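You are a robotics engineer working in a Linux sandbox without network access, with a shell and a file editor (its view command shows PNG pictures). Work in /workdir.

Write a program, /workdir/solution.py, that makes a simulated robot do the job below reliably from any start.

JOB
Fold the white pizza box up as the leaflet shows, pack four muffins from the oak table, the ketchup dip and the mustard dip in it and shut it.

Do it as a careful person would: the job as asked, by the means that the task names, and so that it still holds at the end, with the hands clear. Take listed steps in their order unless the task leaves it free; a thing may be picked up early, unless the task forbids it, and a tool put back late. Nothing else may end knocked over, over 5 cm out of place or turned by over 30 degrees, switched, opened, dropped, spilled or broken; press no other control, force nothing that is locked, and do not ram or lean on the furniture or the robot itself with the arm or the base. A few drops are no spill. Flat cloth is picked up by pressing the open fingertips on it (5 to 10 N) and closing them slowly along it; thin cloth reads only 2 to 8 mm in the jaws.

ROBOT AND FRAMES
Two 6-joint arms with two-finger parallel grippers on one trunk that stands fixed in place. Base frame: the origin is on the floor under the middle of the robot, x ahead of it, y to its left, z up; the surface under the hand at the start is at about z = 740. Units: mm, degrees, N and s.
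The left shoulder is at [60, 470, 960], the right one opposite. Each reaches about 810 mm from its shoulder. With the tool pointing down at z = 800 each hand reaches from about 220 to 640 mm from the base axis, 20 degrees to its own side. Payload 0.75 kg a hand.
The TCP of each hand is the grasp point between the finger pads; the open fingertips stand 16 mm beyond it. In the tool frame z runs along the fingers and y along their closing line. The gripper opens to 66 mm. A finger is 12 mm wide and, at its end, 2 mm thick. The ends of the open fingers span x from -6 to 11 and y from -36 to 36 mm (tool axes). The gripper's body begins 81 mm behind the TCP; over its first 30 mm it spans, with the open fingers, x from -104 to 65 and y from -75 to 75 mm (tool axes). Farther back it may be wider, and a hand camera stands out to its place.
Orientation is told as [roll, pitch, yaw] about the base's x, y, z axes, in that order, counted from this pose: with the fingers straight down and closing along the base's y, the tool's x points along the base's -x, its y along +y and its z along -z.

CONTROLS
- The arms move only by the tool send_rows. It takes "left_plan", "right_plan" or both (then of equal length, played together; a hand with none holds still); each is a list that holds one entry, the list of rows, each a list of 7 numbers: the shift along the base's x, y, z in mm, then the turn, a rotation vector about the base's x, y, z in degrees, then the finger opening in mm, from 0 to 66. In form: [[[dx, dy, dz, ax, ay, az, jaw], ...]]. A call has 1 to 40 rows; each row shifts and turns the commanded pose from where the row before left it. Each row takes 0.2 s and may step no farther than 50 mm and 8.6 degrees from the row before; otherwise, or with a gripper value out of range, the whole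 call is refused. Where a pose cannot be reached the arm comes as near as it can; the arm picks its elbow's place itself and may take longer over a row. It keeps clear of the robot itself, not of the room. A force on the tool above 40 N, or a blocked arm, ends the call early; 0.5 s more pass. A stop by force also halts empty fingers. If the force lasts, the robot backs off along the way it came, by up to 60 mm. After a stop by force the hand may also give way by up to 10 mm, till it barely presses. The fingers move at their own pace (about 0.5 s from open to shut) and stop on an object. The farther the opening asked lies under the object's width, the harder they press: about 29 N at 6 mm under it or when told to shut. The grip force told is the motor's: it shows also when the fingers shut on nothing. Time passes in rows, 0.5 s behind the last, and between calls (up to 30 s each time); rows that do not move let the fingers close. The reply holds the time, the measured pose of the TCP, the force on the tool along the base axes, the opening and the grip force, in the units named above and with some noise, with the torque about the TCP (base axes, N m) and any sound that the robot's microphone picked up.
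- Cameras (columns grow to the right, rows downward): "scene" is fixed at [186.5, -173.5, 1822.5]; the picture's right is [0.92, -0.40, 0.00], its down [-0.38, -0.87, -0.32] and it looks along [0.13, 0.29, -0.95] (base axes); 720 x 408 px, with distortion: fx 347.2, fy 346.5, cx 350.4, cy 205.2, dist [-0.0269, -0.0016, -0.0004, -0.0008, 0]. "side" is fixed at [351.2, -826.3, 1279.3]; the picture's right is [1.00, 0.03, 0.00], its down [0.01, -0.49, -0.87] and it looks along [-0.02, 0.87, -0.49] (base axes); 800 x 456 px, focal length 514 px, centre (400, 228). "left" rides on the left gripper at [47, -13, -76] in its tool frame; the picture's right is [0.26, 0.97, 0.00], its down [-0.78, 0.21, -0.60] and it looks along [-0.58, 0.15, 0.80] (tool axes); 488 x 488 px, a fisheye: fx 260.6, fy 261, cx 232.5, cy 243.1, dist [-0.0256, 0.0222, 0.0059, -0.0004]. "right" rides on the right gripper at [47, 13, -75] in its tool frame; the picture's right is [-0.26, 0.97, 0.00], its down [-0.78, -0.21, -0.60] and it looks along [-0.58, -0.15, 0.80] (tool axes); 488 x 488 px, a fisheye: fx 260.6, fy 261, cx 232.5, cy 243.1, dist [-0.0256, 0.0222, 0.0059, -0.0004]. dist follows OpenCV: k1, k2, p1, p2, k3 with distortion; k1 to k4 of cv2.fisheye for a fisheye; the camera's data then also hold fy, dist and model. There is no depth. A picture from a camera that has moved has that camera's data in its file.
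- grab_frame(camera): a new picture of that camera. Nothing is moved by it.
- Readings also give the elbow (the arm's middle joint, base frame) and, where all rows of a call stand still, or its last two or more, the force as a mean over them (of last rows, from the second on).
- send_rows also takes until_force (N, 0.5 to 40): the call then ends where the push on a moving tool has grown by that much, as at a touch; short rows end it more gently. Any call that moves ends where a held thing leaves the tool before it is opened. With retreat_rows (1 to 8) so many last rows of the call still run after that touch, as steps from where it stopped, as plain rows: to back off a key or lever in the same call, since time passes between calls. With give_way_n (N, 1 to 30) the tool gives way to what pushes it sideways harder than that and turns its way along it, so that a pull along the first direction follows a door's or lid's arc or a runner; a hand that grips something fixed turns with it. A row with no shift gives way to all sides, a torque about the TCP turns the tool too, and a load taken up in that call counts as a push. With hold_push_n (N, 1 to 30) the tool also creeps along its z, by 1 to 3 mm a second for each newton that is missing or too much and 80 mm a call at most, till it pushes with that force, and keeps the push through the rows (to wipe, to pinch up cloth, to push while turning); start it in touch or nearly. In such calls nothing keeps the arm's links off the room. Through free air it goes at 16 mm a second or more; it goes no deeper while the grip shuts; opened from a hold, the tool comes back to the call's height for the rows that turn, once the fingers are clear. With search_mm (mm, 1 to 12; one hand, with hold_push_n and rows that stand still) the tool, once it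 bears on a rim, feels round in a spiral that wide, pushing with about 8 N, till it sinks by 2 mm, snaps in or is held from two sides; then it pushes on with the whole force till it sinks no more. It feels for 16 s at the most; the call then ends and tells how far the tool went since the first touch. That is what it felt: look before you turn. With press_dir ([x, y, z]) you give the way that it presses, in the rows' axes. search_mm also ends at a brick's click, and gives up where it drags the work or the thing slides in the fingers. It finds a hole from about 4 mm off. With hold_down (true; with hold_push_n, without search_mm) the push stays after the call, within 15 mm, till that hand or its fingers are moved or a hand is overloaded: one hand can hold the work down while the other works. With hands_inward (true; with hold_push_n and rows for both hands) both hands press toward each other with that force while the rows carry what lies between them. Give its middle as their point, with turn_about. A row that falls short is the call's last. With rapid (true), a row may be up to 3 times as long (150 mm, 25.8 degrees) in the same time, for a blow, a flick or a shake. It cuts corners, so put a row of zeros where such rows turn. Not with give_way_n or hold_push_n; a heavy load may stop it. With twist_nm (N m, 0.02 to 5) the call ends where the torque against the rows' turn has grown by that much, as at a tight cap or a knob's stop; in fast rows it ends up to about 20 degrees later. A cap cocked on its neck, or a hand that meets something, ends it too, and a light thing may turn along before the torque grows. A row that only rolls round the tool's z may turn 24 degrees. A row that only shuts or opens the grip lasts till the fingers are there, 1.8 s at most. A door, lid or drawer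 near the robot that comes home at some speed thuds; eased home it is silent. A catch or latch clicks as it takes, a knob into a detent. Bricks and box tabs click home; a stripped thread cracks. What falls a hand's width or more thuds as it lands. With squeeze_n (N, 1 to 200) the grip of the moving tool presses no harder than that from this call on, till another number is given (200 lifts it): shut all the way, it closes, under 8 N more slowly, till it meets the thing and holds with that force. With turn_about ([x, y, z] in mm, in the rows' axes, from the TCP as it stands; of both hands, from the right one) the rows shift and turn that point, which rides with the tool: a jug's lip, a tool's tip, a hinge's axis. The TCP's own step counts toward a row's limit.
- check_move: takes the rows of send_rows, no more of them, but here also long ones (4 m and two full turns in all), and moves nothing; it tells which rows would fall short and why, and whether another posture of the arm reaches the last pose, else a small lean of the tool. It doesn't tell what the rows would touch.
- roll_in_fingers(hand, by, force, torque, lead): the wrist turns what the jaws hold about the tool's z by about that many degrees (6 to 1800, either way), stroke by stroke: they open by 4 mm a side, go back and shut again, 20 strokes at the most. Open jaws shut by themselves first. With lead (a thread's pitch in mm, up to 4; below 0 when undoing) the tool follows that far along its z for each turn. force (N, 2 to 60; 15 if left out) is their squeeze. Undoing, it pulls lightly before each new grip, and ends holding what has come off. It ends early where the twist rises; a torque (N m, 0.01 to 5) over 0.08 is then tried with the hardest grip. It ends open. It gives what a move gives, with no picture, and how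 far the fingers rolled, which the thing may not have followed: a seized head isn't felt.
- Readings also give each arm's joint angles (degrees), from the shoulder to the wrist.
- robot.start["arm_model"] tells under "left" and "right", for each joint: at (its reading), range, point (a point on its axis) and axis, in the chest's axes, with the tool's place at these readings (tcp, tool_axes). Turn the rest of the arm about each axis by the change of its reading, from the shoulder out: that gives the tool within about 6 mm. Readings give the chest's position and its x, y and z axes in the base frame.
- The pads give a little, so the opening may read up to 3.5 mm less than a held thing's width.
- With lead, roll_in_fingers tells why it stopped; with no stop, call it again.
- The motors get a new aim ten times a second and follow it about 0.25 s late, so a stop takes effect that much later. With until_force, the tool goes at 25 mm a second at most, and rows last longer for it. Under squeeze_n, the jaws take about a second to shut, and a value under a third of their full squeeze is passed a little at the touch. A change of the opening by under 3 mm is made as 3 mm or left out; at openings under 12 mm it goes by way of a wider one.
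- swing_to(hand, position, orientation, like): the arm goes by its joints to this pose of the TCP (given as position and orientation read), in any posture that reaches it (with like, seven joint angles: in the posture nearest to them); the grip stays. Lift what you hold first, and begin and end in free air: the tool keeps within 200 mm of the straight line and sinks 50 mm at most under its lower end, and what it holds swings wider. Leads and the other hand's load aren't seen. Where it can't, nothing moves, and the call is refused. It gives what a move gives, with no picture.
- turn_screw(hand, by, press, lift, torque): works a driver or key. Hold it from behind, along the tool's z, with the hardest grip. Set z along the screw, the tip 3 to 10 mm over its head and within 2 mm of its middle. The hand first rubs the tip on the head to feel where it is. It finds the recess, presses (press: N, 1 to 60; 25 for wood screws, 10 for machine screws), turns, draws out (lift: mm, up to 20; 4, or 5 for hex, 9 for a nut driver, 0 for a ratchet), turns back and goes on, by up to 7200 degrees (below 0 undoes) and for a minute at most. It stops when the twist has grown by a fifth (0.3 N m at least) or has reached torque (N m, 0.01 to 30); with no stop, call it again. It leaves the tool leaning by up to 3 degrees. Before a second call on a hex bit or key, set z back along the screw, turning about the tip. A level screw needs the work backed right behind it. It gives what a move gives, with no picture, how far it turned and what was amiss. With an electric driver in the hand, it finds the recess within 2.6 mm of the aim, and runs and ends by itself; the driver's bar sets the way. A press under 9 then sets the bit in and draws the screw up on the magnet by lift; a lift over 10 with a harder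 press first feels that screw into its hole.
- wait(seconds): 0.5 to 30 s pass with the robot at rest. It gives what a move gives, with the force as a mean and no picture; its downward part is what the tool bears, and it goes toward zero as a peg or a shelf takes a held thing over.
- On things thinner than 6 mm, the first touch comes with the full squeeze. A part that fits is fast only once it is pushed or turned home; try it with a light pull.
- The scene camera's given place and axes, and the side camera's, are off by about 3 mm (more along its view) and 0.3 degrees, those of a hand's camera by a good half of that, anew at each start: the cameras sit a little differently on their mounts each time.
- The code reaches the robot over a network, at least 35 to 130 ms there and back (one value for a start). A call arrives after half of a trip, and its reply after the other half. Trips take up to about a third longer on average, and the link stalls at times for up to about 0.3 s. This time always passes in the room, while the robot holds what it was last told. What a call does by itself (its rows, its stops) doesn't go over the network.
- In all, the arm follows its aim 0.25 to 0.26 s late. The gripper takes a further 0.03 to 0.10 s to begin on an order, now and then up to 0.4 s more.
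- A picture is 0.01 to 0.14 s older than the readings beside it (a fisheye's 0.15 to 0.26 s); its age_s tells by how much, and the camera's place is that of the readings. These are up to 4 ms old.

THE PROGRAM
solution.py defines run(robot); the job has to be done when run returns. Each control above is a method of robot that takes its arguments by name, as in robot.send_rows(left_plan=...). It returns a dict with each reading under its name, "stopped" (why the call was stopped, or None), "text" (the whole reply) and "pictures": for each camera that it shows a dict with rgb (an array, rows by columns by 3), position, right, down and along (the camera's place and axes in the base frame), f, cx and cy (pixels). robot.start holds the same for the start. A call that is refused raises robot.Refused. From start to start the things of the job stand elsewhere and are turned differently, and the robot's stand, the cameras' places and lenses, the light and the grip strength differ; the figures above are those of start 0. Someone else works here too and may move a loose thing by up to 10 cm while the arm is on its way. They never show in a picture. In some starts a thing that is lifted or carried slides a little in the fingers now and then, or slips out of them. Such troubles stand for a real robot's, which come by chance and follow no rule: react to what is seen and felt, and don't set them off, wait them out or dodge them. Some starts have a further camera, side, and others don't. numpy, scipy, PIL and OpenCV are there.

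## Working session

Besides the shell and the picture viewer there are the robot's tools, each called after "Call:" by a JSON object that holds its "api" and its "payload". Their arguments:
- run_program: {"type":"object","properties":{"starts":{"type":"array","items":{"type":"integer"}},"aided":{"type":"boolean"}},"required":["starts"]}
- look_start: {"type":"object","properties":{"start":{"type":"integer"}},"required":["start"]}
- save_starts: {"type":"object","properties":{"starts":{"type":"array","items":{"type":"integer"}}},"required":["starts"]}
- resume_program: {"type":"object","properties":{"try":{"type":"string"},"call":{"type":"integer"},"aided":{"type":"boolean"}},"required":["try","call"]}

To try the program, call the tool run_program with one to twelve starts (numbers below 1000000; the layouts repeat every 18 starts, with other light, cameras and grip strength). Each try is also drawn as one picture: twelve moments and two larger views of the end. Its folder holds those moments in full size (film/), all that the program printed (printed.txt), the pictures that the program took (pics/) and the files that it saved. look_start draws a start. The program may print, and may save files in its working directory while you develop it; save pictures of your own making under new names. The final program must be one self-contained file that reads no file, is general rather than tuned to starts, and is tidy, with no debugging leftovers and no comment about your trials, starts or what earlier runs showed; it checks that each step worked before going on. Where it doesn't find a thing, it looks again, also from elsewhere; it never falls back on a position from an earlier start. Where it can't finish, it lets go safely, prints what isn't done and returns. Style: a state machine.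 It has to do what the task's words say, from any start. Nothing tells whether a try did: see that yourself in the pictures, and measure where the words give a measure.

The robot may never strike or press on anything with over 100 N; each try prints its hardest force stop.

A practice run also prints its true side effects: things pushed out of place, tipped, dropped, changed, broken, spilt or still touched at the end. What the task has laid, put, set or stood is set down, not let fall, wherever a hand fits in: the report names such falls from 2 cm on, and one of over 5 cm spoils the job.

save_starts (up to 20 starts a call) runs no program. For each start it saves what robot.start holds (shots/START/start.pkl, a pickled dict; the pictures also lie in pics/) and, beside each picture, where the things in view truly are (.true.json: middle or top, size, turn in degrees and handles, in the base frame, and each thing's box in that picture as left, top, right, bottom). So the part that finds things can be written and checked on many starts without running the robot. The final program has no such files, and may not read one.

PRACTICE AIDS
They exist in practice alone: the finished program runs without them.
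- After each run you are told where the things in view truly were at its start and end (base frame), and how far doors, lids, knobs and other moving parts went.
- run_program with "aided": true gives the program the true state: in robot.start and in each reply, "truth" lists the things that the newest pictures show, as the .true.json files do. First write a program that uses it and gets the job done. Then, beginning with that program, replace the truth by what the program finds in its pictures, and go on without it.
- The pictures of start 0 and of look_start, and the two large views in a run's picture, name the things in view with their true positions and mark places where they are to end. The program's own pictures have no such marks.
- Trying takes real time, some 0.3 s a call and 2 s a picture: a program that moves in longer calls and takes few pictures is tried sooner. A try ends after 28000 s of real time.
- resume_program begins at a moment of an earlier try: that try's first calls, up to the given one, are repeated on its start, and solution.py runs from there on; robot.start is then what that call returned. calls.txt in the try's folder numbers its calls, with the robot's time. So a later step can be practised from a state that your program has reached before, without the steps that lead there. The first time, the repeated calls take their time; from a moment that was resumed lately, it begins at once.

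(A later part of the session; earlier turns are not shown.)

```bash
cd /workdir && cat src2/g_job.py
```

```text
# ------------------------------------------------------------------ the job

class State(Enum):
    CALIBRATE = "find the blank"
    SURVEY = "find the muffins and the dips"
    CLEAR = "make room for the blank"
    ALIGN = "bring the blank within reach of both hands"
    FAR_SIDE = "fold up the far side"
    NEAR_SIDE = "fold up the near side"
    BACK_EARS = "fold in the back ears"
    FRONT_EARS = "fold in the front ears"
    FRONT = "fold up the front wall"
    ROLL = "roll the front wall over"
    TABS = "press the tabs into their slots"
    BACK = "fold up the back wall"
    WINGS = "fold in the lid's wings"
    FLAP = "fold in the lid's flap"
    PACK = "pack the muffins and the dips"
    SHUT = "shut the lid"
    RECOVER = "let go and find the box again"
    DONE = "done"


ORDER = list(State)
WORK = ORDER[ORDER.index(State.FAR_SIDE):ORDER.index(State.RECOVER)]
GOODS = Counter(muffin=4, ketchup=1, mustard=1)
SQUEEZE = {"muffin": 3, "ketchup": 7, "mustard": 7}
# Places in the box, the left hand's first and the right hand's last, with the most lean that each has room for.
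SLOTS = [((54, 34), 35), ((0, 34), 25), ((-54, -34), 5), ((-54, 34), 5), ((0, -34), 25), ((54, -34), 35)]
# Calibration views: place over the blank, then the hand's veer, lean and roll.
LOOKOUTS = [((0, 0, 110), 0, 10, 0), ((50, 30, 70), 30, 35, 40), ((-50, 0, 80), -25, 35, -40),
            ((-30, -30, 110), 10, 15, -85), ((20, 0, 80), -10, 40, 0), ((30, 20, 100), 0, 15, 85)]
TABLE_LOW, TABLE_HIGH = vec(170, -740), vec(820, 620)


class Job:
    """The state machine. Each state is a method that returns the next state, or raises Failed."""

    def __init__(self, robot):
        self.rig = Rig(robot)
        self.left, self.right = self.arms = self.rig.arms
        self.box = Box((400, 0, 0))
        self.stage = State.CALIBRATE
        self.table = self.goal = None
        self.items, self.packed = [], []
        self.failures = Counter()

    def run(self):
        state = State.CALIBRATE
        while state is not State.DONE:
            if state in WORK:
                self.stage = state
            try:
                state = getattr(self, state.name.lower())()
            except Failed as trouble:
                self.failures[state] += 1
                if self.failures[state] > (8 if state in (State.CLEAR, State.ALIGN, State.PACK) else 4):
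                    return self.give_up(state, trouble)
                state = State.RECOVER
        print("The box is folded, packed and shut.")

    def give_up(self, state, trouble):
        self.let_go()
        undone = WORK[WORK.index(self.stage):] if self.stage in WORK else WORK
        print(f"Could not {state.value}: {trouble}. Not done: {', '.join(step.value for step in undone)}.")

    def reached(self, step):
        return self.stage in WORK[WORK.index(step):]

    # -- moving in the box's frame

    def world(self, key):
        return Key(self.box.place(key.p), self.box.axes @ key.R, key.jaw, self.box.axes @ key.push)

    def here(self, arm):
        p, R = arm.pose(arm.aim)
        return Key(self.box.local(p), self.box.axes.T @ R, arm.jaw)

    def go(self, arm, keys, speed, **options):
        self.go_both({arm: keys}, speed, **options)

    def go_both(self, paths, speed, **options):
        self.rig.move({arm: [self.world(key) for key in keys] for arm, keys in paths.items()}, speed, **options)

    def approach(self, arm, key, clear=90):
        """Bring an empty hand to a pose in free air, by way of a safe height."""
        here = self.here(arm)
        self.go(arm, [here, here.at(max(here.p[2], clear)), key.at(max(key.p[2], clear)), key], 150)
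        self.rig.swing(arm, self.world(key))

    def hold(self, arm, key, force=22):
        """From above, press the box down."""
        self.go(arm, [key.moved(6 * UP)], 150)
        self.go(arm, [key, key.pushing(-force * UP)], 20)

    def rise(self, arm, height=100):
        here = self.here(arm)
        self.go(arm, [here, here.at(max(here.p[2], height))], 120)

    def park(self):
        """Take both hands out of the scene camera's way."""
        for arm in self.arms:
            self.rig.swing(arm, Key(vec(300, -540 * arm.sign, 980), DOWN, arm.jaw))

    def let_go(self):
        """Set down what a hand carries, open the jaws and draw both hands back."""
        for arm in self.arms:
            with suppress(Failed):
                if arm.jaw == 0 and arm.width > 30:
                    self.go(arm, [self.here(arm).at(10)], 40, until_force=12)
            with suppress(Failed):
                here = self.here(arm)
                here = here.opened(min(arm.width + 20, 66))
                self.go(arm, [here, here, here], 50, squeeze_n=200)
                self.go(arm, [here.backed(90)], 80)
                self.rise(arm, 150)

    # -- looking

    def locate(self, *free, scan=()):
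        """Bring the box's pose, and the angles named in `free`, up to date. With `scan`, try these for the first."""
        self.rig.wait(0.5)
        views = [self.rig.look(arm) for arm in self.arms if not arm.push.any()] + [self.rig.look()]
        box = self.box.fit(views)
        if len(scan):
            box = box.scan(views, free[0], scan)
        box = box.fit(views, free, (8, 4, 2))
        borne_out = box.fits(views, 0.5) or any(box.fits([view], 0.75) for view in views)
        check(borne_out, "the box is not as it should be")
        self.box = box

    def find_box(self, turns, shapes=({},)):
        """With the hands away, search the table for the box: turned by these angles, in any of these shapes."""
        self.park()
        view = self.rig.look()
        boxes = [Box(self.box.pose, {**self.box.angles, **shape}).search(view, turns) for shape in shapes]
        box = max(boxes, key=lambda box: box.score([view]))
        check(box.fits([view], 0.4), "the box is not to be seen")
        self.box = box
        return view

    def off_goal(self, tolerance):
        return (np.abs(self.box.pose - self.goal) > tolerance).any()

    # -- getting ready

    def calibrate(self):
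        """Find the flat blank, and learn from pictures of it where the hands and the cameras truly are."""
        scene = self.find_box(np.arange(-180, 180, 3.0))
        self.box.pose[2] = (self.box.pose[2] + 180) % 360 - 180
        views = []
        for arm in self.arms:
            for (x, y, z), veer, lean, roll in LOOKOUTS:
                p = self.box.place((x, (60 if arm is self.left else -110) - y * arm.sign, z))
                heading = arm.heading(p)
                axes = [frame(leaning(heading + veer * arm.sign, lean + more), rz(heading) @ Y) @ rz(roll * arm.sign)
                        for more in (0, 10, 20, 30)]
                axes = [R for R in axes if arm.reaches(p, R)]
                if axes:
                    self.rig.move({arm: [Key(p, axes[0], 66)] * 3}, 150)
                    views.append(self.rig.look(arm))
            self.rig.move({arm: [Key(vec(300, -540 * arm.sign, 980), DOWN, 66)]}, 200)
        moved = self.box.search(self.rig.look(), np.arange(-45, 45, 3.0)).pose - self.box.pose
        check(np.abs(moved).max() < 3, "the blank has been moved")
        check(all(sum(view.arm is arm for view in views) > 3 for arm in self.arms), "the blank is out of reach")
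        self.box = calibrate(self.arms, views, self.box)
        shares = [np.divide(*np.add(self.box.match([view], 1.5), 1)) for view in views]
        check(np.sort(shares)[1] > 0.7, "the hands' pictures of the blank do not agree")
        fit_camera(scene, self.box, (15, 9, 6), 0.3, 4)
        self.rig.scene_pose = scene.R, scene.p
        return State.SURVEY

    def survey(self):
        """List the items on the table, and choose the place to work at."""
        self.park()
        scene = self.rig.look()
        self.items = []
        self.add_items(scene)
        for x, y in ((380, 250), (520, 330), (250, 400), (380, 450), (380, 80)):
            for arm in {self.left if kind == "muffin" else self.right for kind in self.missing()}:
                p = vec(x, -y * arm.sign, 990)
                self.rig.swing(arm, Key(p, frame(leaning(arm.heading(p), 5), rz(arm.heading(p)) @ Y), arm.jaw))
                self.add_items(self.rig.look(arm))
        check(not self.missing(), f"not found: {', '.join(self.missing().elements())}")
        self.table = Table(scene, self.box, self.items)
        if self.goal is None:
            self.goal = self.work_place()
        in_place = self.reached(State.FRONT) and not self.off_goal((35, 25, 10))
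        return self.stage if in_place or self.box.angles["back"] > 55 else State.CLEAR

    def missing(self):
        return GOODS - Counter(item.kind for item in self.items + self.packed)

    def add_items(self, view):
        """Add what this picture shows of the missing items, those nearest to the box first."""
        found = find_items(view, TABLE_LOW, TABLE_HIGH)
        for item in sorted(found, key=lambda item: np.hypot(*(item.point - self.box.pose[:2]))):
            in_box, listed = self.box.local(vec(*item.point, 0))[:2], self.items
            if self.stage is State.PACK and np.abs(in_box).max() < 85:
                item, listed = Item(item.kind, in_box), self.packed
            if self.missing()[item.kind] and apart(item.point, listed) > 35:
                listed.append(item)

    def work_place(self):
        """A pose for the blank with free table round it, at which the hand has room beside the robot's stand."""
        def awkwardness(box):
            beyond = self.table.room(box.place(EDGE_POINT[EDGE_POINT[:, 0] > 100])[:, :2]).min()
            before = self.table.room(box.place((-153, 0, 0))[:2])
            return abs(box.pose[0] - 400) + 4 * max(0, 20 - beyond) + 2 * max(0, 12 - before)

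        key = Side(-1, 0, 20).landing(9, -3)
        for box in sorted((Box((x, 10, 0)) for x in range(388, 420, 3)), key=awkwardness):
            if self.rig.allows(self.right, Key(box.place(key.p), key.R, key.jaw)):
                return box.pose
        raise Failed("there is no place to work at")

    def way(self, shares):
        """The box's poses at these shares of its way to the place of work, turning about the blank's middle."""
        start, end = (Box(pose).place((0, -84, 0))[:2] for pose in (self.box.pose, self.goal))
        for t in shares:
            heading = self.box.pose[2] + t * (self.goal[2] - self.box.pose[2])
            yield vec(*(start + t * (end - start) + rz(heading)[:2, :2] @ (0, 84)), heading)

    def leeway(self, points):
        """By how much items at these points stay clear of the blank's way and of the hands at work on it."""
        gaps = [Box(pose).gap(points) - 32 for pose in self.way(np.linspace(0, 1, 8))]
        return np.min(gaps + [Box(self.goal).gap(points) - 55], 0)

    def clear(self):
        """Set aside the items that are in the blank's way."""
        for item in self.crowding():
            arm = self.hand_for(item)
            self.set_aside(arm, *self.pick(arm, item))
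            self.rise(arm, 120)
        check(not self.crowding(), "there is no room on the table")
        return State.ALIGN

    def crowding(self):
        return [item for item in self.items if self.leeway([item.point])[0] < 0]

    def align(self):
        """Slide the box to the place of work."""
        for overshoot in (1.08, 1.25, 1.5, 1.7, 1.7, 1.7, 1.7):
            if self.reached(State.BACK):
                self.grip_wall()
                self.slide_to(self.goal)
                self.leave_wall()
                return self.stage
            keys = {arm: resting(arm, np.clip(315 - self.box.place((0, y, 0))[0], 0, 55), y, lean)
                    for arm, y, lean in ((self.left, 35, 18), (self.right, -200, 8))}
            for arm, key in keys.items():
                self.approach(arm, key.at(90))
            self.locate()
            if not self.off_goal((4, 6, 2)):
                return self.stage if self.stage in WORK else State.FAR_SIDE
            self.go_both({arm: [key.moved(6 * UP)] for arm, key in keys.items()}, 100)
            way, paths = [Box(pose) for pose in self.way(np.linspace(0, overshoot, 6))], {}
            for arm, key in keys.items():
                start = way[0].place(key.p)
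                along = unit(way[-1].place(key.p) - start + 1e-6)
                press = (17 - 6 * along @ rz(arm.heading(start)) @ X) * -UP    # a hand that reaches out digs in
                paths[arm] = [Key(box.place(key.p), box.axes @ key.R, key.jaw, press + 7 * along) for box in way]
            self.go_both({arm: [key, key.pushing(-12 * UP)] for arm, key in keys.items()}, 20)
            self.rig.move(paths, 40)
            self.box = Box(way[-1].pose, self.box.angles)
            self.go_both({arm: [key, key.at(90)] for arm, key in keys.items()}, 60)
            self.box.pose = self.goal.copy()
        raise Failed("the blank does not follow the hands")

    def recover(self):
        self.let_go()
        if self.stage is State.TABS:
            self.stage = State.ROLL
        if not self.rig.scene_pose:
            return State.CALIBRATE
        shapes = [{}]
        if self.reached(State.BACK):
            shapes += [dict(back=back, lid=0) for back in range(0, 50, 7)]
        if self.reached(State.SHUT):
            shapes += [dict(back=back, lid=lid) for back in (30, 45, 60, 75, 88) for lid in range(17, 93, 15)]
        self.find_box(np.arange(-45, 45, 3.0), shapes)
        return State.SURVEY

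    # -- folding

    def far_side(self):
        self.fold_side(1, self.left, Side(1, 55, 27), Side(1, 75, 30), resting(self.right, -55, 35))
        return State.NEAR_SIDE

    def near_side(self):
        self.fold_side(-1, self.right, Side(-1, 0, 20), Side(-1, -70, 15), resting(self.left, 35, 10))
        return State.BACK_EARS

    def fold_side(self, s, arm, lift, sweep, rest):
        """Start a side wall by the friction of a pad on its edge, then fold it far over so that it stays upright."""
        name, holder, again = ("side", s), self.other(arm), self.failures[self.stage]
        self.approach(arm, lift.landing(4, 90))
        self.approach(holder, rest.at(95))
        self.locate(name, scan=np.arange(0, 100, 4) if again else ())
        self.hold(holder, rest)

        def against_holder(keys, speed):
            pushes = [rest.pushing(-0.4 * key.push * (1, 1, 0) - 23 * UP) for key in keys]
            self.go_both({arm: keys, holder: pushes}, speed)

        if self.box.angles[name] < 8:
            self.go(arm, [lift.landing(4, 4)], 150)
            self.go(arm, [lift.landing(4, -3), lift.landing(4, -3, 0, -4)], 15)
            against_holder([lift.landing(0, -3, 3, -4), lift.landing(0, -3, 17, -5)], 15)
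            against_holder([lift.lifting(a, 17) for a in (1, 2, 4, 6, 8, 10, 12, 15, 18, 21, 25, 30, 35)], 30)
            check(arm.grip > 3, "the side slipped off the finger")
            against_holder([lift.landing(-10, 25, 3), lift.landing(7, 21)], 40)
        start, end = max(10, self.box.angles[name] - 15), 146.5 - 1.5 * s
< truncated lines 316-406 >
..., 28, 55)], 80)
            self.go(arm, [inner_pad(y, z, 28, 55, force) for y, z, force in (
                (160, 80, 1), (125, 92, 1), (99, 98, 2))], 50)
            self.go(arm, [inner_pad(94 - 42 * sind(a) + 3 * cosd(a), 58 + 42 * cosd(a) + 2 * sind(a), 28, 55,
                                    3 * cosd(a), -5 * sind(a)) for a in (15, 30, 45, 60, 72)], 40)
        self.box.angles.update(rim=34, inner=62)
        self.go(arm, [inner_pad(y, z, tilt, jaw, 0, -force) for y, z, tilt, jaw, force in (
            (60, 66, 28, 46, 5), (60, 58, 25, 44, 5), (60, 48, 20, 42, 5),
            (61, 36, 12, 39, 5), (61, 20, 3, 38, 3), (61, 3, 0, 38, 1))], 15)
        self.go(arm, [inner_pad(y, 3, 0, jaw) for y, jaw in ((70, 28), (80, 16), (88.5, 6), (93, 0), (93, 0))], 10)
        check(6.5 < arm.width < 11, "the front wall is not doubled")
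        self.go(arm, [on_wall(4, 24)] * 2, 10)
        return State.TABS

    def tabs(self):
        """Drag the inner wall down till its tabs stand in the slots, then press it home from above."""
        arm, clicks = self.left, self.rig.clicks
        self.go(arm, [on_wall(14, 24)], 30)
        self.rig.swing(arm, self.world(on_wall(14, 24)))
        self.go(arm, [on_wall(14)] * 6, 10, squeeze_n=17)
        check(6.5 < arm.width < 12, "the front wall is not doubled")
        for z, force in ((14, 8), (12, 14), (10, 14), (8, 14), (6, 14), (6, 0)):
            self.go(arm, [on_wall(z).pushing(-force * UP)], 10)
        self.go(arm, [on_wall(6, 24)] * 2, 10, squeeze_n=200)
        top = Key(vec(0, 91, 58), tool(-UP, X, Y), 60)
        self.approach(arm, top.at(95))
        self.hold(arm, top, 18)
        self.rise(arm)
        check(self.rig.clicks >= clicks + 2, "the tabs have not clicked home")
        self.rise(self.right)
        self.box.angles.update({"front": 90, "rim": 90, "inner": 90, ("side", 1): 89, ("side", -1): 89})
        return State.BACK

    def grip_wall(self, *free, scan=()):
        """Take the box by its front wall with the left hand, if that does not hold it yet."""
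        if not self.left.push.any():
            self.approach(self.left, on_wall(90, 34))
            self.locate(*free, scan=scan)
            self.go(self.left, [on_wall(25, 34)], 100)
            self.go(self.left, [on_wall(25)] * 5 + [on_wall(25).pushing(-6 * UP)], 50)
        check(6.5 < self.left.width < 11, "the left hand has no hold of the front wall")

    def slide_to(self, pose):
        self.box = Box(pose, self.box.angles)
        self.go(self.left, [on_wall(25), on_wall(25), on_wall(25).pushing(-6 * UP)], 50)

    def leave_wall(self):
        self.go(self.left, [on_wall(25), on_wall(25, 30), on_wall(25, 30), on_wall(90, 30)], 100)

    def back(self):
        """Tip the box to get under the lid, then push the back wall upright and hold it there."""
        arm = self.right
        self.approach(arm, prodding(-420, 90, 68), 110)
        self.grip_wall("back", scan=np.arange(0, 50, 1.5) if self.failures[self.stage] else ())
        if self.box.angles["back"] < 24:
            self.go(self.left, [on_wall(25, 0, tilt) for tilt in range(0, 21, 2)], 30)
            self.go(arm, [prodding(-335, 95, 68)], 60)
            self.go(self.left, [on_wall(25, 0, tilt) for tilt in range(18, -1, -2)]
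                    + [on_wall(25).pushing(-6 * UP)], 30)
            self.go(arm, [under_lid(a, r) for a, r in ((30, 260), (40, 260), (50, 260), (60, 256))], 80)
            self.go(arm, [prodding(-195, 205, 68), prodding(-170, 160, 66), prodding(-150, 115, 62)], 60)
            self.go(arm, [prodding(y, z, lean, (force, 0)) for y, z, lean, force in (
                (-128, 75, 58, 1), (-112, 52, 55, 2), (-99, 45, 50, 6))], 40)
            self.rig.wait(20)
            self.go(arm, [prodding(*key) for key in (
                (-99, 45, 50), (-120, 42, 60), (-150, 45, 66), (-230, 70, 68), (-330, 110, 68), (-420, 130, 60))], 60)
        self.approach(arm, prodding(-420, 230, 50, jaw=60))
        self.box.angles.update(back=35, lid=-1)
        self.locate("back", scan=np.arange(0, 60, 1.5))
        check(self.box.angles["back"] > 24, "the back wall has not taken a fold")
        return State.WINGS

    def wings(self):
        for s in (1, -1):
            def grip(angle):
                angles = {**self.box.angles, ("wing", s): angle}
                return pinching(("wing", s), angles, (125.8 * s, -299.4), vec(-s * sind(25), cosd(25), 0), s * X)

            if self.box.angles["wing", s] < 80:
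                self.approach(self.right, prodding(-420, 230, 50, jaw=60), 200)
                self.grip_wall("back")
                self.slide_to((385, 20, -6 * s))
                self.locate("back")
                self.bend(self.right, ("wing", s), grip, 150, 88, 20, 200)
                self.box.angles["flap"] = -13
        return State.FLAP

    def flap(self):
        def grip(angle):
            back = np.interp(angle, (0, 90), (rest, 15))
            return pinching("flap", {**self.box.angles, "back": back, "flap": angle}, (0, -362.8), Y, -X)

        self.approach(self.right, prodding(-420, 230, 50, jaw=60), 200)
        self.grip_wall("back")
        self.slide_to((380, 20, 3))
        self.locate("back")
        rest = self.box.angles["back"]
        self.bend(self.right, "flap", grip, 125, 73, 8, 200)
        self.box.angles["back"] = 20
        self.leave_wall()
        return State.PACK

    # -- packing

    def hand_for(self, item):
        return self.left if item.point[1] > self.goal[1] else self.right

    def gripping(self, point, ground, heading, lean):
        """The key with open jaws about an item at this point; all but the result is in the base frame."""
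        R = frame(leaning(heading, lean), rz(heading) @ Y)
        return Key(self.box.local(vec(*point, ground + 19) + 10 * R[:, 2]), self.box.axes.T @ R, 66)

    def grasp(self, arm, item):
        """The heading and the lean for taking an item: as upright as the reach allows, clear of its neighbours."""
        options = []
        for lean in range(0, 55, 5):
            for veer in (0, 30, -30, 60, -60, 90, -90):
                heading = arm.heading(item.point) + veer
                key = self.world(self.gripping(item.point, TABLE, heading, lean))
                if arm.reaches(key.p + self.headroom(arm) * UP, key.R):
                    fingers = item.point + np.outer((40, -40), key.R[:2, 1])
                    room = apart(fingers, [other for other in self.items if other is not item]).min()
                    to_wall = self.box.gap(fingers).min() if self.reached(State.BACK_EARS) else np.inf
                    cost = abs(lean - 5) + abs(veer) / 30 + 2 * max(0, 42 - room) + max(0, 25 - to_wall)
                    options.append((cost, heading, lean, key))
        for _, heading, lean, key in sorted(options, key=lambda option: option[0]):
            if self.rig.allows(arm, key):
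                return heading, lean
        raise Failed(f"the {item.kind} is out of reach")

    def headroom(self, arm):
        """The height at which a hand passes over the box on its side."""
        return 80 if arm is self.left else max(80, np.concatenate(self.box.corners())[:, 2].max() - FLOOR + 35)

    def pick(self, arm, item):
        """Find an item again from right above and take it. Returns it and the hand's lean."""
        clear = self.headroom(arm)
        for _ in range(4):
            heading, lean = self.grasp(arm, item)
            self.approach(arm, self.gripping(item.point, TABLE, heading, lean).moved(45 * UP), clear)
            self.rig.wait(0.5)
            self.items = [other for other in self.items if other is not item]
            seen = [new for new in find_items(self.rig.look(arm), item.point - 120, item.point + 120)
                    if new.kind == item.kind and apart(new.point, self.items) > 30]
            check(seen, f"the {item.kind} is gone from its place")
            was, item = item, min(seen, key=lambda new: np.hypot(*(new.point - item.point)))
            self.items.append(item)
            if np.hypot(*(item.point - was.point)) < 10:
                break
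            clear = 50
        key = self.gripping(item.point, TABLE, heading, lean)
        self.go(arm, [key.moved(40 * UP), key], 60)
        self.go(arm, [key.opened(0)] * 4, 60, squeeze_n=SQUEEZE[item.kind])
        check(30 < arm.width < 54, f"the fingers missed the {item.kind}")
        self.items.pop()
        return item, lean

    def put(self, arm, item, way, key, ground):
        """Carry an item along these keys, set it down and see that it stands there. Returns where."""
        self.go(arm, [k.opened(0) for k in (*way, key.at(45))], 120, carrying=True)
        self.go(arm, [key.opened(0)] * 2, 40, carrying=True)
        self.go(arm, [key.opened(57)] * 3, 40, squeeze_n=200)
        self.go(arm, [key.opened(57).at(70), key.at(80), key.at(80)], 80)
        self.rig.wait(0.5)
        aim = self.world(key).p[:2]
        seen = [new for new in find_items(self.rig.look(arm), aim - 20, aim + 20, ground)
                if new.kind == item.kind and np.hypot(*(new.point - aim)) < 20]
        check(seen, f"the {item.kind} is not where it was set down")
        return seen[0].point

    def set_aside(self, arm, item, lean):
        """Set the item in this hand on the nearest free spot of the table that is handy for packing."""
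        spots = np.mgrid[270:700:10, -640:560:10].reshape(2, -1).T.astype(float)
        reach = np.hypot(*(spots - arm.shoulder[:2]).T)
        crowding = 20 * np.maximum(0, 85 - apart(spots, self.items)) + 50 * np.maximum(0, 15 - self.leeway(spots))
        order = (apart(spots, [item]) + crowding + 5 * np.maximum(0, reach - 535)).argsort()
        for spot in spots[order][((reach > 260) & (self.table.room(spots) > 45))[order]]:
            key = self.gripping(spot, TABLE, arm.heading(spot), lean)
            if all(arm.reaches(*self.world(k)[:2]) for k in (key, key.at(80))):
                point = self.put(arm, item, [self.here(arm).at(50), key.at(50)], key, TABLE)
                return self.items.append(Item(item.kind, point))
        raise Failed("there is no room on the table")

    def pack(self):
        """Pack the items one by one, those that need the most reach first."""
        def urgency(item):
            arm = self.hand_for(item)
            return arm is self.right, np.hypot(*(item.point - arm.shoulder[:2]))

        for _ in range(16):
            if not self.items:
                return State.SHUT
            self.stow(max(self.items, key=urgency))
        raise Failed("the items cannot be brought within easy reach")

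    def stow(self, item):
        """Set an item in a free place of the box or, if the hand has to lean too far for that, nearer by."""
        arm = self.hand_for(item)
        self.approach(self.other(arm), self.aside(self.other(arm)), self.headroom(self.other(arm)))
        self.locate("back", scan=np.arange(8, 40, 2))
        slot, most = max(SLOTS[::-arm.sign], key=lambda slot: min(apart(vec(*slot[0]), self.packed), 45))
        check(apart(vec(*slot), self.packed) > 35, "there is no room left in the box")
        item, lean = self.pick(arm, item)
        if lean > most:
            return self.set_aside(arm, item, lean)
        key = self.gripping(self.box.place((*slot, 0))[:2], FLOOR, self.box.pose[2], lean)
        high = self.headroom(arm)
        over = [key.at(high).moved(-200 * Y), key.at(110).moved(-50 * Y)] if arm is self.right else []
        point = self.put(arm, item, [self.here(arm).at(high), *over, key.at(80)], key, FLOOR)
        self.packed.append(Item(item.kind, self.box.local(vec(*point, 0))[:2]))
        self.go(arm, [key.at(80), *over[::-1]], 120)

    def aside(self, arm):
        """Where a hand waits, looking at the box, while the other one packs."""
        return resting(arm, 0, 240, 0).at(130) if arm is self.left else prodding(-420, 230, 50, jaw=60)

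    # -- shutting

    def shut(self):
        if not (self.failures[State.SHUT] and self.is_shut()):
            self.close_lid()
            check(self.is_shut(), "the lid does not stay shut")
        self.park()
        return State.DONE

    def is_shut(self):
        """Whether the lid lies level, as it does only with its wings and its flap inside."""
        self.approach(self.left, pegging(230, 110))
        self.rig.wait(0.5)
        views = self.rig.look(self.left), self.rig.look()
        likeness, lid = max((Box(self.box.pose, dict(back=88, lid=lid)).likeness(views), lid) for lid in range(60, 100))
        return likeness > 0.8 and lid > 89

    def close_lid(self):
        """Raise the lid and bring it down with the right hand while the left one tucks the flap in."""
        left, right = self.arms
        self.approach(right, self.aside(right), self.headroom(right))
        self.approach(left, pegging(150, 110))
        self.locate("back", "lid")
        self.hold(left, pegging(90, 63), 15)
        self.go(right, [prodding(-380, 100, 68)], 120)
        self.go(right, [under_lid(a, r) for a, r in (
            (26, 215), (35, 215), (45, 215), (55, 212), (65, 205), (75, 180), (85, 140))], 80)
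        self.go(right, [cupping(90, 0, 0, 65), cupping(85, 0, 50, 58), cupping(63, 2)], 50)
        self.go(right, [cupping(rise, 3) for rise in (55, 45, 35, 29, 25)], 30)
        self.go(left, [pegging(90, 63), pegging(90, 70), pegging(170, 80)], 80)
        self.box.angles.update(back=90, lid=60)
        self.tuck_flap()
        self.go_both({left: [pegging(77, 92, (-3, 0)), pegging(81, 76, (-3, 0)), pegging(84, 66, (-2, 0))],
                      right: [cupping(rise, 4) for rise in (16, 10, 5)]}, 20)
        self.go(left, [pegging(110, 75), pegging(110, 110), pegging(72, 110)], 60)
        self.go_both({left: [pegging(72, 80), pegging(74, 63, (0, -3)), pegging(74, 63, (0, -8))],
                      right: [cupping(3, 3), cupping(0, 2), cupping(0, 2)]}, 20)
        self.rig.wait(10)
        self.go(right, [cupping(0), cupping(0).moved(vec(0, -60, 60))], 60)
        self.go(left, [pegging(74, 63), pegging(100, 130), pegging(230, 110)], 60)
        self.box.angles.update(back=88, lid=92, flap=87)

    def tuck_flap(self):
        """Bend the flap in under the half-shut lid, anew if the lid sinks meanwhile."""
        def lid_rise():
            self.locate("lid", scan=np.arange(44, 82, 1.5))
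            return 90 - self.box.angles["lid"]

        rise = lid_rise()
        for _ in range(3):
            check(rise > 14, "the lid has come down before its flap")
            self.go(self.left, [on_flap(rise, 55).moved(30 * Y), on_flap(rise, 55)], 80)
            self.go(self.left, [on_flap(rise, angle, 2) for angle in (73, 86, 98, 110)] + [on_flap(rise, 112)], 30)
            was, rise = rise, lid_rise()
            if rise > was - 5:
                return
        raise Failed("the flap does not bend in")


def run(robot):
    Job(robot).run()
```

Call:
{"api": "run_program", "payload": {"starts": [300006,411103,52120,77789,123456,654331,900014,7215,18016,540017,36008,720009]}}

```text
start 300006: the program ran to its end; ended at 1017 s after 459 calls; force stops 0; side effects: none; picture: runs/080_start300006/film.png
truly, at the start (base frame, mm): white pizza box middle [354.0, 143.0, 741.0], turned 165.0 degrees; muffin middle [364.0, 443.0, 756.0], turned 12.0 degrees; white pizza box inside top [353.0, 141.0, 743.0], turned 165.0 degrees; muffin middle [558.0, 417.0, 756.0], turned 88.0 degrees; muffin middle [282.0, 470.0, 756.0], turned -60.0 degrees; muffin middle [441.0, 409.0, 756.0], turned 64.0 degrees; ketchup dip middle [370.0, -350.0, 755.0], turned 75.0 degrees; mustard dip middle [498.0, -168.0, 755.0], turned -37.0 degrees; white pizza box back wall middle [321.0, 22.0, 741.0], turned to -0.0 degrees (shut 90.0, open 0.0); white pizza box right back ear middle [206.0, 56.0, 741.0], turned to 0.0 degrees (shut 90.0, open 0.0); white pizza box right front ear middle [270.0, 292.0, 741.0], turned to -0.0 degrees (shut 90.0, open 0.0); white pizza box inner wall middle [404.0, 324.0, 741.0], turned to -0.0 degrees (shut 90.0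, open 0.0); white pizza box lid middle [289.0, -94.0, 741.0], turned to 0.0 degrees (shut 90.0, open 0.0); white pizza box wall top middle [395.0, 294.0, 741.0], turned to -0.0 degrees (shut 90.0, open 0.0); white pizza box front wall middle [387.0, 263.0, 741.0], turned to -0.0 degrees (shut 90.0, open 0.0); white pizza box right lid wing middle [183.0, -69.0, 741.0], turned to 0.0 degrees (shut 90.0, open 0.0)
truly, at the end (base frame, mm): white pizza box middle [377.0, 25.0, 741.0], turned -176.0 degrees; muffin middle [428.0, 64.0, 759.0], turned 99.0 degrees; white pizza box inside top [377.0, 23.0, 743.0], turned -176.0 degrees; muffin middle [374.0, 61.0, 759.0], turned 78.0 degrees; muffin middle [325.0, -10.0, 759.0], turned 21.0 degrees; muffin middle [322.0, 57.0, 759.0], turned -56.0 degrees; ketchup dip middle [378.0, -8.0, 758.0], turned 57.0 degrees; mustard dip middle [435.0, -3.0, 758.0], turned -67.0 degrees; spindle middle [475.0, -780.0, 824.0], turned -90.0 degrees; spindle holder middle [475.0, -780.0, 754.0], turned -90.0 degrees; ring burr middle [445.0, -870.0, 753.0], turned -90.0 degrees; sleeve middle [585.0, -795.0, 778.0], turned -90.0 degrees
truly, parts that move: white pizza box back wall turns from 90 (shut) to 0 (open) degrees: -0 at the start, -3 to 90.4 on the way, 87.8 at the end; white pizza box right back ear turns from 90 (shut) to 0 (open) degrees: 0 at the start, -31 to 149.5 on the way, 89.5 at the end; white pizza box right front ear turns from 90 (shut) to 0 (open) degrees: -0 at the start, -18.6 to 148.8 on the way, 89.6 at the end; white pizza box inner wall turns from 90 (shut) to 0 (open) degrees: -0 at the start, -0 to 110 on the way, 88.8 at the end; white pizza box lid turns from 90 (shut) to 0 (open) degrees: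 0 at the start, -3.3 to 93.4 on the way, 93.4 at the end; white pizza box wall top turns from 90 (shut) to 0 (open) degrees: -0 at the start, -0 to 97 on the way, 90.5 at the end; white pizza box front wall turns from 90 (shut) to 0 (open) degrees: -0 at the start, -0.1 to 90.4 on the way, 89.5 at the end; white pizza box right lid wing turns from 90 (shut) to 0 (open) degrees: 0 at the start, 0 to 147.4 on the way, 88.2 at the end
The box is folded, packed and shut.

start 411103: the program ran to its end; ended at 976 s after 423 calls; force stops 0; side effects: none; picture: runs/080_start411103/film.png
truly, at the start (base frame, mm): white pizza box middle [326.0, -14.0, 741.0], turned 169.0 degrees; muffin middle [348.0, 310.0, 756.0], turned 7.0 degrees; white pizza box inside top [326.0, -15.0, 743.0], turned 169.0 degrees; muffin middle [493.0, 322.0, 756.0], turned 79.0 degrees; muffin middle [260.0, 289.0, 756.0], turned -43.0 degrees; muffin middle [420.0, 300.0, 756.0], turned 77.0 degrees; ketchup dip middle [595.0, -409.0, 755.0], turned -39.0 degrees; mustard dip middle [434.0, -567.0, 755.0], turned 48.0 degrees; white pizza box inner wall middle [363.0, 171.0, 741.0], turned to -0.0 degrees (shut 90.0, open 0.0); white pizza box wall top middle [357.0, 140.0, 741.0], turned to -0.0 degrees (shut 90.0, open 0.0); white pizza box front wall middle [351.0, 109.0, 741.0], turned to -0.0 degrees (shut 90.0, open 0.0); white pizza box back wall middle [302.0, -137.0, 741.0], turned to -0.0 degrees (shut 90.0, open 0.0); white pizza box right front ear middle [233.0, 130.0, 741.0], turned to -0.0 degrees (shut 90.0, open 0.0); white pizza box left back ear middle [420.0, -158.0, 741.0], turned to 0.0 degrees (shut 90.0, open 0.0); white pizza box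 lid middle [278.0, -254.0, 741.0], turned to 0.0 degrees (shut 90.0, open 0.0); white pizza box left side middle [444.0, -37.0, 741.0], turned to 0.0 degrees (shut 90.0, open 0.0)
truly, at the end (base frame, mm): white pizza box middle [386.0, 22.0, 741.0], turned -177.0 degrees; muffin middle [437.0, 61.0, 759.0], turned 102.0 degrees; white pizza box inside top [386.0, 20.0, 743.0], turned -177.0 degrees; muffin middle [386.0, 58.0, 759.0], turned 105.0 degrees; muffin middle [333.0, -12.0, 759.0], turned 39.0 degrees; muffin middle [331.0, 56.0, 759.0], turned 6.0 degrees; ketchup dip middle [443.0, -9.0, 758.0], turned -43.0 degrees; mustard dip middle [387.0, -14.0, 758.0], turned 66.0 degrees
truly, parts that move: white pizza box inner wall turns from 90 (shut) to 0 (open) degrees: -0 at the start, -0 to 109.7 on the way, 92.5 at the end; white pizza box wall top turns from 90 (shut) to 0 (open) degrees: -0 at the start, -0 to 96.7 on the way, 86.8 at the end; white pizza box front wall turns from 90 (shut) to 0 (open) degrees: -0 at the start, -0.1 to 90.4 on the way, 89.5 at the end; white pizza box back wall turns from 90 (shut) to 0 (open) degrees: -0 at the start, -2.3 to 90.4 on the way, 88 at the end; white pizza box right front ear turns from 90 (shut) to 0 (open) degrees: -0 at the start, -24.8 to 149.4 on the way, 89.6 at the end; white pizza box left back ear turns from 90 (shut) to 0 (open) degrees: 0 at the start, -16 to 148.3 on the way, 89.5 at the end; white pizza box lid turns from 90 (shut) to 0 (open) degrees: 0 at the start, -3.7 to 92.9 on the way, 92.9 at the end; white pizza box left side turns from 90 (shut) to 0 (open) degrees: 0 at the start, 0 to 148.2 on the way, 89.6 at the end
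The box is folded, packed and shut.

start 52120: the program ran to its end; ended at 1018 s after 445 calls; force stops 0; side effects: none; picture: runs/080_start52120/film.png
truly, at the start (base frame, mm): white pizza box middle [347.0, 45.0, 741.0], turned -151.0 degrees; muffin middle [393.0, 314.0, 756.0], turned 35.0 degrees; white pizza box inside top [348.0, 44.0, 743.0], turned -151.0 degrees; muffin middle [618.0, 333.0, 756.0], turned 116.0 degrees; muffin middle [364.0, 424.0, 756.0], turned 2.0 degrees; muffin middle [268.0, 350.0, 756.0], turned -39.0 degrees; ketchup dip middle [316.0, -349.0, 755.0], turned 68.0 degrees; mustard dip middle [390.0, -469.0, 755.0], turned -54.0 degrees; white pizza box left front ear middle [391.0, 211.0, 742.0], turned to -0.0 degrees (shut 90.0, open 0.0); white pizza box inner wall middle [254.0, 209.0, 742.0], turned to 0.0 degrees (shut 90.0, open 0.0); white pizza box wall top middle [269.0, 182.0, 742.0], turned to -0.0 degrees (shut 90.0, open 0.0); white pizza box right back ear middle [303.0, -120.0, 742.0], turned to 0.0 degrees (shut 90.0, open 0.0); white pizza box front wall middle [285.0, 154.0, 742.0], turned to 0.0 degrees (shut 90.0, open 0.0); white pizza box back wall middle [408.0, -64.0, 741.0], turned to 0.0 degrees (shut 90.0, open 0.0); white pizza box right lid wing middle [374.0, -225.0, 742.0], turned to 0.0 degrees (shut 90.0, open 0.0); white pizza box right side middle [242.0, -14.0, 742.0], turned to 0.0 degrees (shut 90.0, open 0.0)
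truly, at the end (base frame, mm): white pizza box middle [386.0, 23.0, 741.0], turned -177.0 degrees; muffin middle [439.0, 60.0, 759.0], turned 133.0 degrees; white pizza box inside top [386.0, 22.0, 743.0], turned -177.0 degrees; muffin middle [385.0, 59.0, 759.0], turned 64.0 degrees; muffin middle [336.0, -12.0, 759.0], turned 15.0 degrees; muffin middle [331.0, 55.0, 759.0], turned -5.0 degrees; ketchup dip middle [387.0, -13.0, 758.0], turned 47.0 degrees; mustard dip middle [442.0, -9.0, 758.0], turned -50.0 degrees; spindle middle [475.0, -830.0, 824.0], turned -90.0 degrees; spindle holder middle [475.0, -830.0, 754.0], turned -90.0 degrees
truly, parts that move: white pizza box left front ear turns from 90 (shut) to 0 (open) degrees: -0 at the start, -35.1 to 148.8 on the way, 89.6 at the end; white pizza box inner wall turns from 90 (shut) to 0 (open) degrees: 0 at the start, 0 to 109.4 on the way, 89.4 at the end; white pizza box wall top turns from 90 (shut) to 0 (open) degrees: -0 at the start, -0 to 97.7 on the way, 89.9 at the end; white pizza box right back ear turns from 90 (shut) to 0 (open) degrees: 0 at the start, -27.9 to 149 on the way, 89.5 at the end; white pizza box front wall turns from 90 (shut) to 0 (open) degrees: 0 at the start, -0.1 to 90.4 on the way, 89.5 at the end; white pizza box back wall turns from 90 (shut) to 0 (open) degrees: 0 at the start, -1 to 90.4 on the way, 87.8 at the end; white pizza box right lid wing turns from 90 (shut) to 0 (open) degrees: 0 at the start, 0 to 147.3 on the way, 88.2 at the end; white pizza box right side turns from 90 (shut) to 0 (open) degrees: 0 at the start, 0 to 146.9 on the way, 89.8 at the end
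The box is folded, packed and shut.

start 77789: the program ran to its end; ended at 1045 s after 475 calls; force stops 0; side effects: none; picture: runs/080_start77789/film.png
truly, at the start (base frame, mm): white pizza box middle [459.0, -15.0, 741.0], turned -170.0 degrees; muffin middle [497.0, 273.0, 756.0], turned 61.0 degrees; white pizza box inside top [460.0, -17.0, 743.0], turned -170.0 degrees; muffin middle [684.0, 236.0, 756.0], turned 75.0 degrees; muffin middle [301.0, 244.0, 756.0], turned -57.0 degrees; muffin middle [381.0, 267.0, 756.0], turned 14.0 degrees; ketchup dip middle [300.0, -363.0, 755.0], turned 75.0 degrees; mustard dip middle [444.0, -500.0, 755.0], turned -125.0 degrees; white pizza box right front ear middle [320.0, 85.0, 741.0], turned to -0.0 degrees (shut 90.0, open 0.0); white pizza box wall top middle [432.0, 140.0, 741.0], turned to -0.0 degrees (shut 90.0, open 0.0); white pizza box inner wall middle [427.0, 171.0, 741.0], turned to -0.0 degrees (shut 90.0, open 0.0); white pizza box front wall middle [438.0, 108.0, 741.0], turned to -0.0 degrees (shut 90.0, open 0.0); white pizza box right side middle [341.0, -36.0, 741.0], turned to 0.0 degrees (shut 90.0, open 0.0); white pizza box right back ear middle [363.0, -157.0, 741.0], turned to 0.0 degrees (shut 90.0, open 0.0); white pizza box right lid wing middle [395.0, -279.0, 741.0], turned to 0.0 degrees (shut 90.0, open 0.0); white pizza box back wall middle [481.0, -138.0, 741.0], turned to -0.0 degrees (shut 90.0, open 0.0)
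truly, at the end (base frame, mm): white pizza box middle [383.0, 29.0, 741.0], turned -176.0 degrees; muffin middle [382.0, 64.0, 759.0], turned 88.0 degrees; white pizza box inside top [383.0, 27.0, 743.0], turned -176.0 degrees; muffin middle [332.0, -8.0, 759.0], turned 50.0 degrees; muffin middle [326.0, 61.0, 759.0], turned -9.0 degrees; muffin middle [437.0, 68.0, 759.0], turned 100.0 degrees; ketchup dip middle [385.0, -3.0, 758.0], turned 53.0 degrees; mustard dip middle [443.0, 3.0, 758.0], turned -116.0 degrees
truly, parts that move: white pizza box right front ear turns from 90 (shut) to 0 (open) degrees: -0 at the start, -12.6 to 149 on the way, 89.6 at the end; white pizza box wall top turns from 90 (shut) to 0 (open) degrees: -0 at the start, -0 to 96.9 on the way, 87.3 at the end; white pizza box inner wall turns from 90 (shut) to 0 (open) degrees: -0 at the start, -0 to 109.7 on the way, 91.9 at the end; white pizza box front wall turns from 90 (shut) to 0 (open) degrees: -0 at the start, -0.1 to 90.4 on the way, 89.5 at the end; white pizza box right side turns from 90 (shut) to 0 (open) degrees: 0 at the start, 0 to 146.1 on the way, 89.5 at the end; white pizza box right back ear turns from 90 (shut) to 0 (open) degrees: 0 at the start, -27.3 to 148.9 on the way, 89.5 at the end; white pizza box right lid wing turns from 90 (shut) to 0 (open) degrees: 0 at the start, 0 to 147.7 on the way, 88.2 at the end; white pizza box back wall turns from 90 (shut) to 0 (open) degrees: -0 at the start, -3.6 to 90.4 on the way, 87.8 at the end
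The box is folded, packed and shut.

start 123456: the program ran to its end; ended at 983 s after 447 calls; force stops 0; side effects: none; picture: runs/080_start123456/film.png
truly, at the start (base frame, mm): white pizza box middle [385.0, 121.0, 741.0], turned -164.0 degrees; muffin middle [571.0, 278.0, 756.0], turned 50.0 degrees; white pizza box inside top [385.0, 119.0, 743.0], turned -164.0 degrees; muffin middle [573.0, 392.0, 756.0], turned 145.0 degrees; muffin middle [393.0, 402.0, 756.0], turned 9.0 degrees; muffin middle [299.0, 394.0, 756.0], turned -26.0 degrees; ketchup dip middle [334.0, -292.0, 755.0], turned -6.0 degrees; mustard dip middle [317.0, -419.0, 755.0], turned 23.0 degrees; white pizza box left front ear middle [466.0, 272.0, 741.0], turned to -0.0 degrees (shut 90.0, open 0.0); white pizza box inner wall middle [333.0, 302.0, 741.0], turned to -0.0 degrees (shut 90.0, open 0.0); white pizza box wall top middle [341.0, 272.0, 741.0], turned to -0.0 degrees (shut 90.0, open 0.0); white pizza box front wall middle [350.0, 241.0, 741.0], turned to -0.0 degrees (shut 90.0, open 0.0); white pizza box left side middle [500.0, 154.0, 741.0], turned to 0.0 degrees (shut 90.0, open 0.0); white pizza box right back ear middle [304.0, -30.0, 741.0], turned to 0.0 degrees (shut 90.0, open 0.0); white pizza box right front ear middle [236.0, 205.0, 741.0], turned to -0.0 degrees (shut 90.0, open 0.0); white pizza box right side middle [270.0, 87.0, 741.0], turned to 0.0 degrees (shut 90.0, open 0.0)
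truly, at the end (base frame, mm): white pizza box middle [377.0, 23.0, 741.0], turned -177.0 degrees; muffin middle [430.0, 62.0, 759.0], turned 74.0 degrees; white pizza box inside top [377.0, 21.0, 743.0], turned -177.0 degrees; muffin middle [377.0, 58.0, 759.0], turned 156.0 degrees; muffin middle [325.0, -12.0, 759.0], turned 23.0 degrees; muffin middle [322.0, 55.0, 759.0], turned -7.0 degrees; ketchup dip middle [431.0, -9.0, 758.0], turned -37.0 degrees; mustard dip middle [376.0, -11.0, 758.0], turned 14.0 degrees; spindle middle [525.0, -830.0, 824.0], turned -90.0 degrees; spindle holder middle [525.0, -830.0, 754.0], turned -90.0 degrees
truly, parts that move: white pizza box left front ear turns from 90 (shut) to 0 (open) degrees: -0 at the start, -36.7 to 148.8 on the way, 89.6 at the end; white pizza box inner wall turns from 90 (shut) to 0 (open) degrees: -0 at the start, -0 to 110.1 on the way, 87.8 at the end; white pizza box wall top turns from 90 (shut) to 0 (open) degrees: -0 at the start, -0 to 96.8 on the way, 91.5 at the end; white pizza box front wall turns from 90 (shut) to 0 (open) degrees: -0 at the start, -0.2 to 90.4 on the way, 89.5 at the end; white pizza box left side turns from 90 (shut) to 0 (open) degrees: 0 at the start, 0 to 149 on the way, 89.7 at the end; white pizza box right back ear turns from 90 (shut) to 0 (open) degrees: 0 at the start, -27.2 to 149 on the way, 89.5 at the end; white pizza box right front ear turns from 90 (shut) to 0 (open) degrees: -0 at the start, -27.3 to 149.5 on the way, 89.6 at the end; white pizza box right side turns from 90 (shut) to 0 (open) degrees: 0 at the start, 0 to 146.1 on the way, 89.5 at the end
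The box is folded, packed and shut.

start 654331: the program ran to its end; ended at 961 s after 436 calls; force stops 0; side effects: none; picture: runs/080_start654331/film.png
truly, at the start (base frame, mm): white pizza box middle [332.0, 71.0, 741.0], turned 159.0 degrees; muffin middle [538.0, 335.0, 756.0], turned 98.0 degrees; white pizza box inside top [332.0, 69.0, 743.0], turned 159.0 degrees; muffin middle [426.0, 337.0, 756.0], turned 51.0 degrees; muffin middle [331.0, 352.0, 756.0], turned -3.0 degrees; muffin middle [257.0, 330.0, 756.0], turned -13.0 degrees; ketchup dip middle [346.0, -394.0, 755.0], turned 49.0 degrees; mustard dip middle [468.0, -444.0, 755.0], turned 124.0 degrees; white pizza box inner wall middle [399.0, 248.0, 741.0], turned to -0.0 degrees (shut 90.0, open 0.0); white pizza box wall top middle [387.0, 218.0, 741.0], turned to -0.0 degrees (shut 90.0, open 0.0); white pizza box front wall middle [376.0, 188.0, 741.0], turned to -0.0 degrees (shut 90.0, open 0.0); white pizza box right front ear middle [263.0, 228.0, 741.0], turned to -0.0 degrees (shut 90.0, open 0.0); white pizza box back wall middle [288.0, -46.0, 741.0], turned to -0.0 degrees (shut 90.0, open 0.0); white pizza box lid middle [246.0, -159.0, 741.0], turned to 0.0 degrees (shut 90.0, open 0.0); white pizza box left front ear middle [488.0, 144.0, 741.0], turned to -0.0 degrees (shut 90.0, open 0.0); white pizza box left back ear middle [402.0, -86.0, 741.0], turned to 0.0 degrees (shut 90.0, open 0.0)
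truly, at the end (base frame, mm): white pizza box middle [384.0, 20.0, 741.0], turned -177.0 degrees; muffin middle [436.0, 55.0, 759.0], turned 118.0 degrees; white pizza box inside top [385.0, 18.0, 743.0], turned -177.0 degrees; muffin middle [385.0, 54.0, 759.0], turned 75.0 degrees; muffin middle [334.0, -15.0, 759.0], turned 25.0 degrees; muffin middle [328.0, 50.0, 759.0], turned 27.0 degrees; ketchup dip middle [388.0, -16.0, 758.0], turned 33.0 degrees; mustard dip middle [440.0, -12.0, 758.0], turned 123.0 degrees; spindle middle [475.0, -880.0, 824.0], turned -90.0 degrees; spindle holder middle [475.0, -880.0, 754.0], turned -90.0 degrees
truly, parts that move: white pizza box inner wall turns from 90 (shut) to 0 (open) degrees: -0 at the start, -0 to 110.2 on the way, 89.8 at the end; white pizza box wall top turns from 90 (shut) to 0 (open) degrees: -0 at the start, -0 to 97.6 on the way, 89.5 at the end; white pizza box front wall turns from 90 (shut) to 0 (open) degrees: -0 at the start, -0.1 to 90.4 on the way, 89.5 at the end; white pizza box right front ear turns from 90 (shut) to 0 (open) degrees: -0 at the start, -13.3 to 149.7 on the way, 89.6 at the end; white pizza box back wall turns from 90 (shut) to 0 (open) degrees: -0 at the start, -2.2 to 90.4 on the way, 87.8 at the end; white pizza box lid turns from 90 (shut) to 0 (open) degrees: 0 at the start, -3 to 93.4 on the way, 93.4 at the end; white pizza box left front ear turns from 90 (shut) to 0 (open) degrees: -0 at the start, -29.6 to 148.7 on the way, 89.6 at the end; white pizza box left back ear turns from 90 (shut) to 0 (open) degrees: 0 at the start, -13.8 to 148.7 on the way, 89.5 at the end
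The box is folded, packed and shut.

start 900014: the program ran to its end; ended at 981 s after 453 calls; force stops 0; side effects: none; picture: runs/080_start900014/film.png
truly, at the start (base frame, mm): white pizza box middle [373.0, -10.0, 741.0], turned -168.0 degrees; muffin middle [585.0, 283.0, 756.0], turned 94.0 degrees; white pizza box inside top [374.0, -12.0, 743.0], turned -168.0 degrees; muffin middle [302.0, 253.0, 756.0], turned -33.0 degrees; muffin middle [389.0, 353.0, 756.0], turned 36.0 degrees; muffin middle [285.0, 335.0, 756.0], turned 7.0 degrees; ketchup dip middle [244.0, -380.0, 755.0], turned 104.0 degrees; mustard dip middle [349.0, -485.0, 755.0], turned -155.0 degrees; white pizza box right back ear middle [283.0, -156.0, 741.0], turned to 0.0 degrees (shut 90.0, open 0.0); white pizza box back wall middle [401.0, -133.0, 741.0], turned to -0.0 degrees (shut 90.0, open 0.0); white pizza box right side middle [256.0, -36.0, 741.0], turned to 0.0 degrees (shut 90.0, open 0.0); white pizza box inner wall middle [333.0, 174.0, 741.0], turned to -0.0 degrees (shut 90.0, open 0.0); white pizza box wall top middle [340.0, 143.0, 741.0], turned to -0.0 degrees (shut 90.0, open 0.0); white pizza box front wall middle [346.0, 112.0, 741.0], turned to -0.0 degrees (shut 90.0, open 0.0); white pizza box lid middle [427.0, -250.0, 741.0], turned to 0.0 degrees (shut 90.0, open 0.0); white pizza box right lid wing middle [320.0, -277.0, 741.0], turned to 0.0 degrees (shut 90.0, open 0.0)
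truly, at the end (base frame, mm): white pizza box middle [384.0, 21.0, 741.0], turned -177.0 degrees; muffin middle [383.0, 56.0, 759.0], turned 14.0 degrees; white pizza box inside top [384.0, 19.0, 743.0], turned -177.0 degrees; muffin middle [436.0, 58.0, 759.0], turned 118.0 degrees; muffin middle [332.0, -14.0, 759.0], turned 60.0 degrees; muffin middle [326.0, 51.0, 759.0], turned 41.0 degrees; ketchup dip middle [385.0, -14.0, 758.0], turned 140.0 degrees; mustard dip middle [437.0, -13.0, 758.0], turned -150.0 degrees; spindle middle [475.0, -880.0, 824.0], turned -90.0 degrees; spindle holder middle [475.0, -880.0, 754.0], turned -90.0 degrees
truly, parts that move: white pizza box right back ear turns from 90 (shut) to 0 (open) degrees: 0 at the start, -32.1 to 149 on the way, 89.5 at the end; white pizza box back wall turns from 90 (shut) to 0 (open) degrees: -0 at the start, -1.2 to 90.4 on the way, 87.8 at the end; white pizza box right side turns from 90 (shut) to 0 (open) degrees: 0 at the start, 0 to 147.9 on the way, 89.7 at the end; white pizza box inner wall turns from 90 (shut) to 0 (open) degrees: -0 at the start, -0 to 109.9 on the way, 89.2 at the end; white pizza box wall top turns from 90 (shut) to 0 (open) degrees: -0 at the start, -0 to 96.9 on the way, 90.1 at the end; white pizza box front wall turns from 90 (shut) to 0 (open) degrees: -0 at the start, -0.1 to 90.4 on the way, 89.5 at the end; white pizza box lid turns from 90 (shut) to 0 (open) degrees: 0 at the start, -3.8 to 93.5 on the way, 93.5 at the end; white pizza box right lid wing turns from 90 (shut) to 0 (open) degrees: 0 at the start, -0.2 to 147.7 on the way, 88.2 at the end
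The box is folded, packed and shut.

start 7215: the program ran to its end; ended at 985 s after 452 calls; force stops 0; side effects: none; picture: runs/080_start7215/film.png
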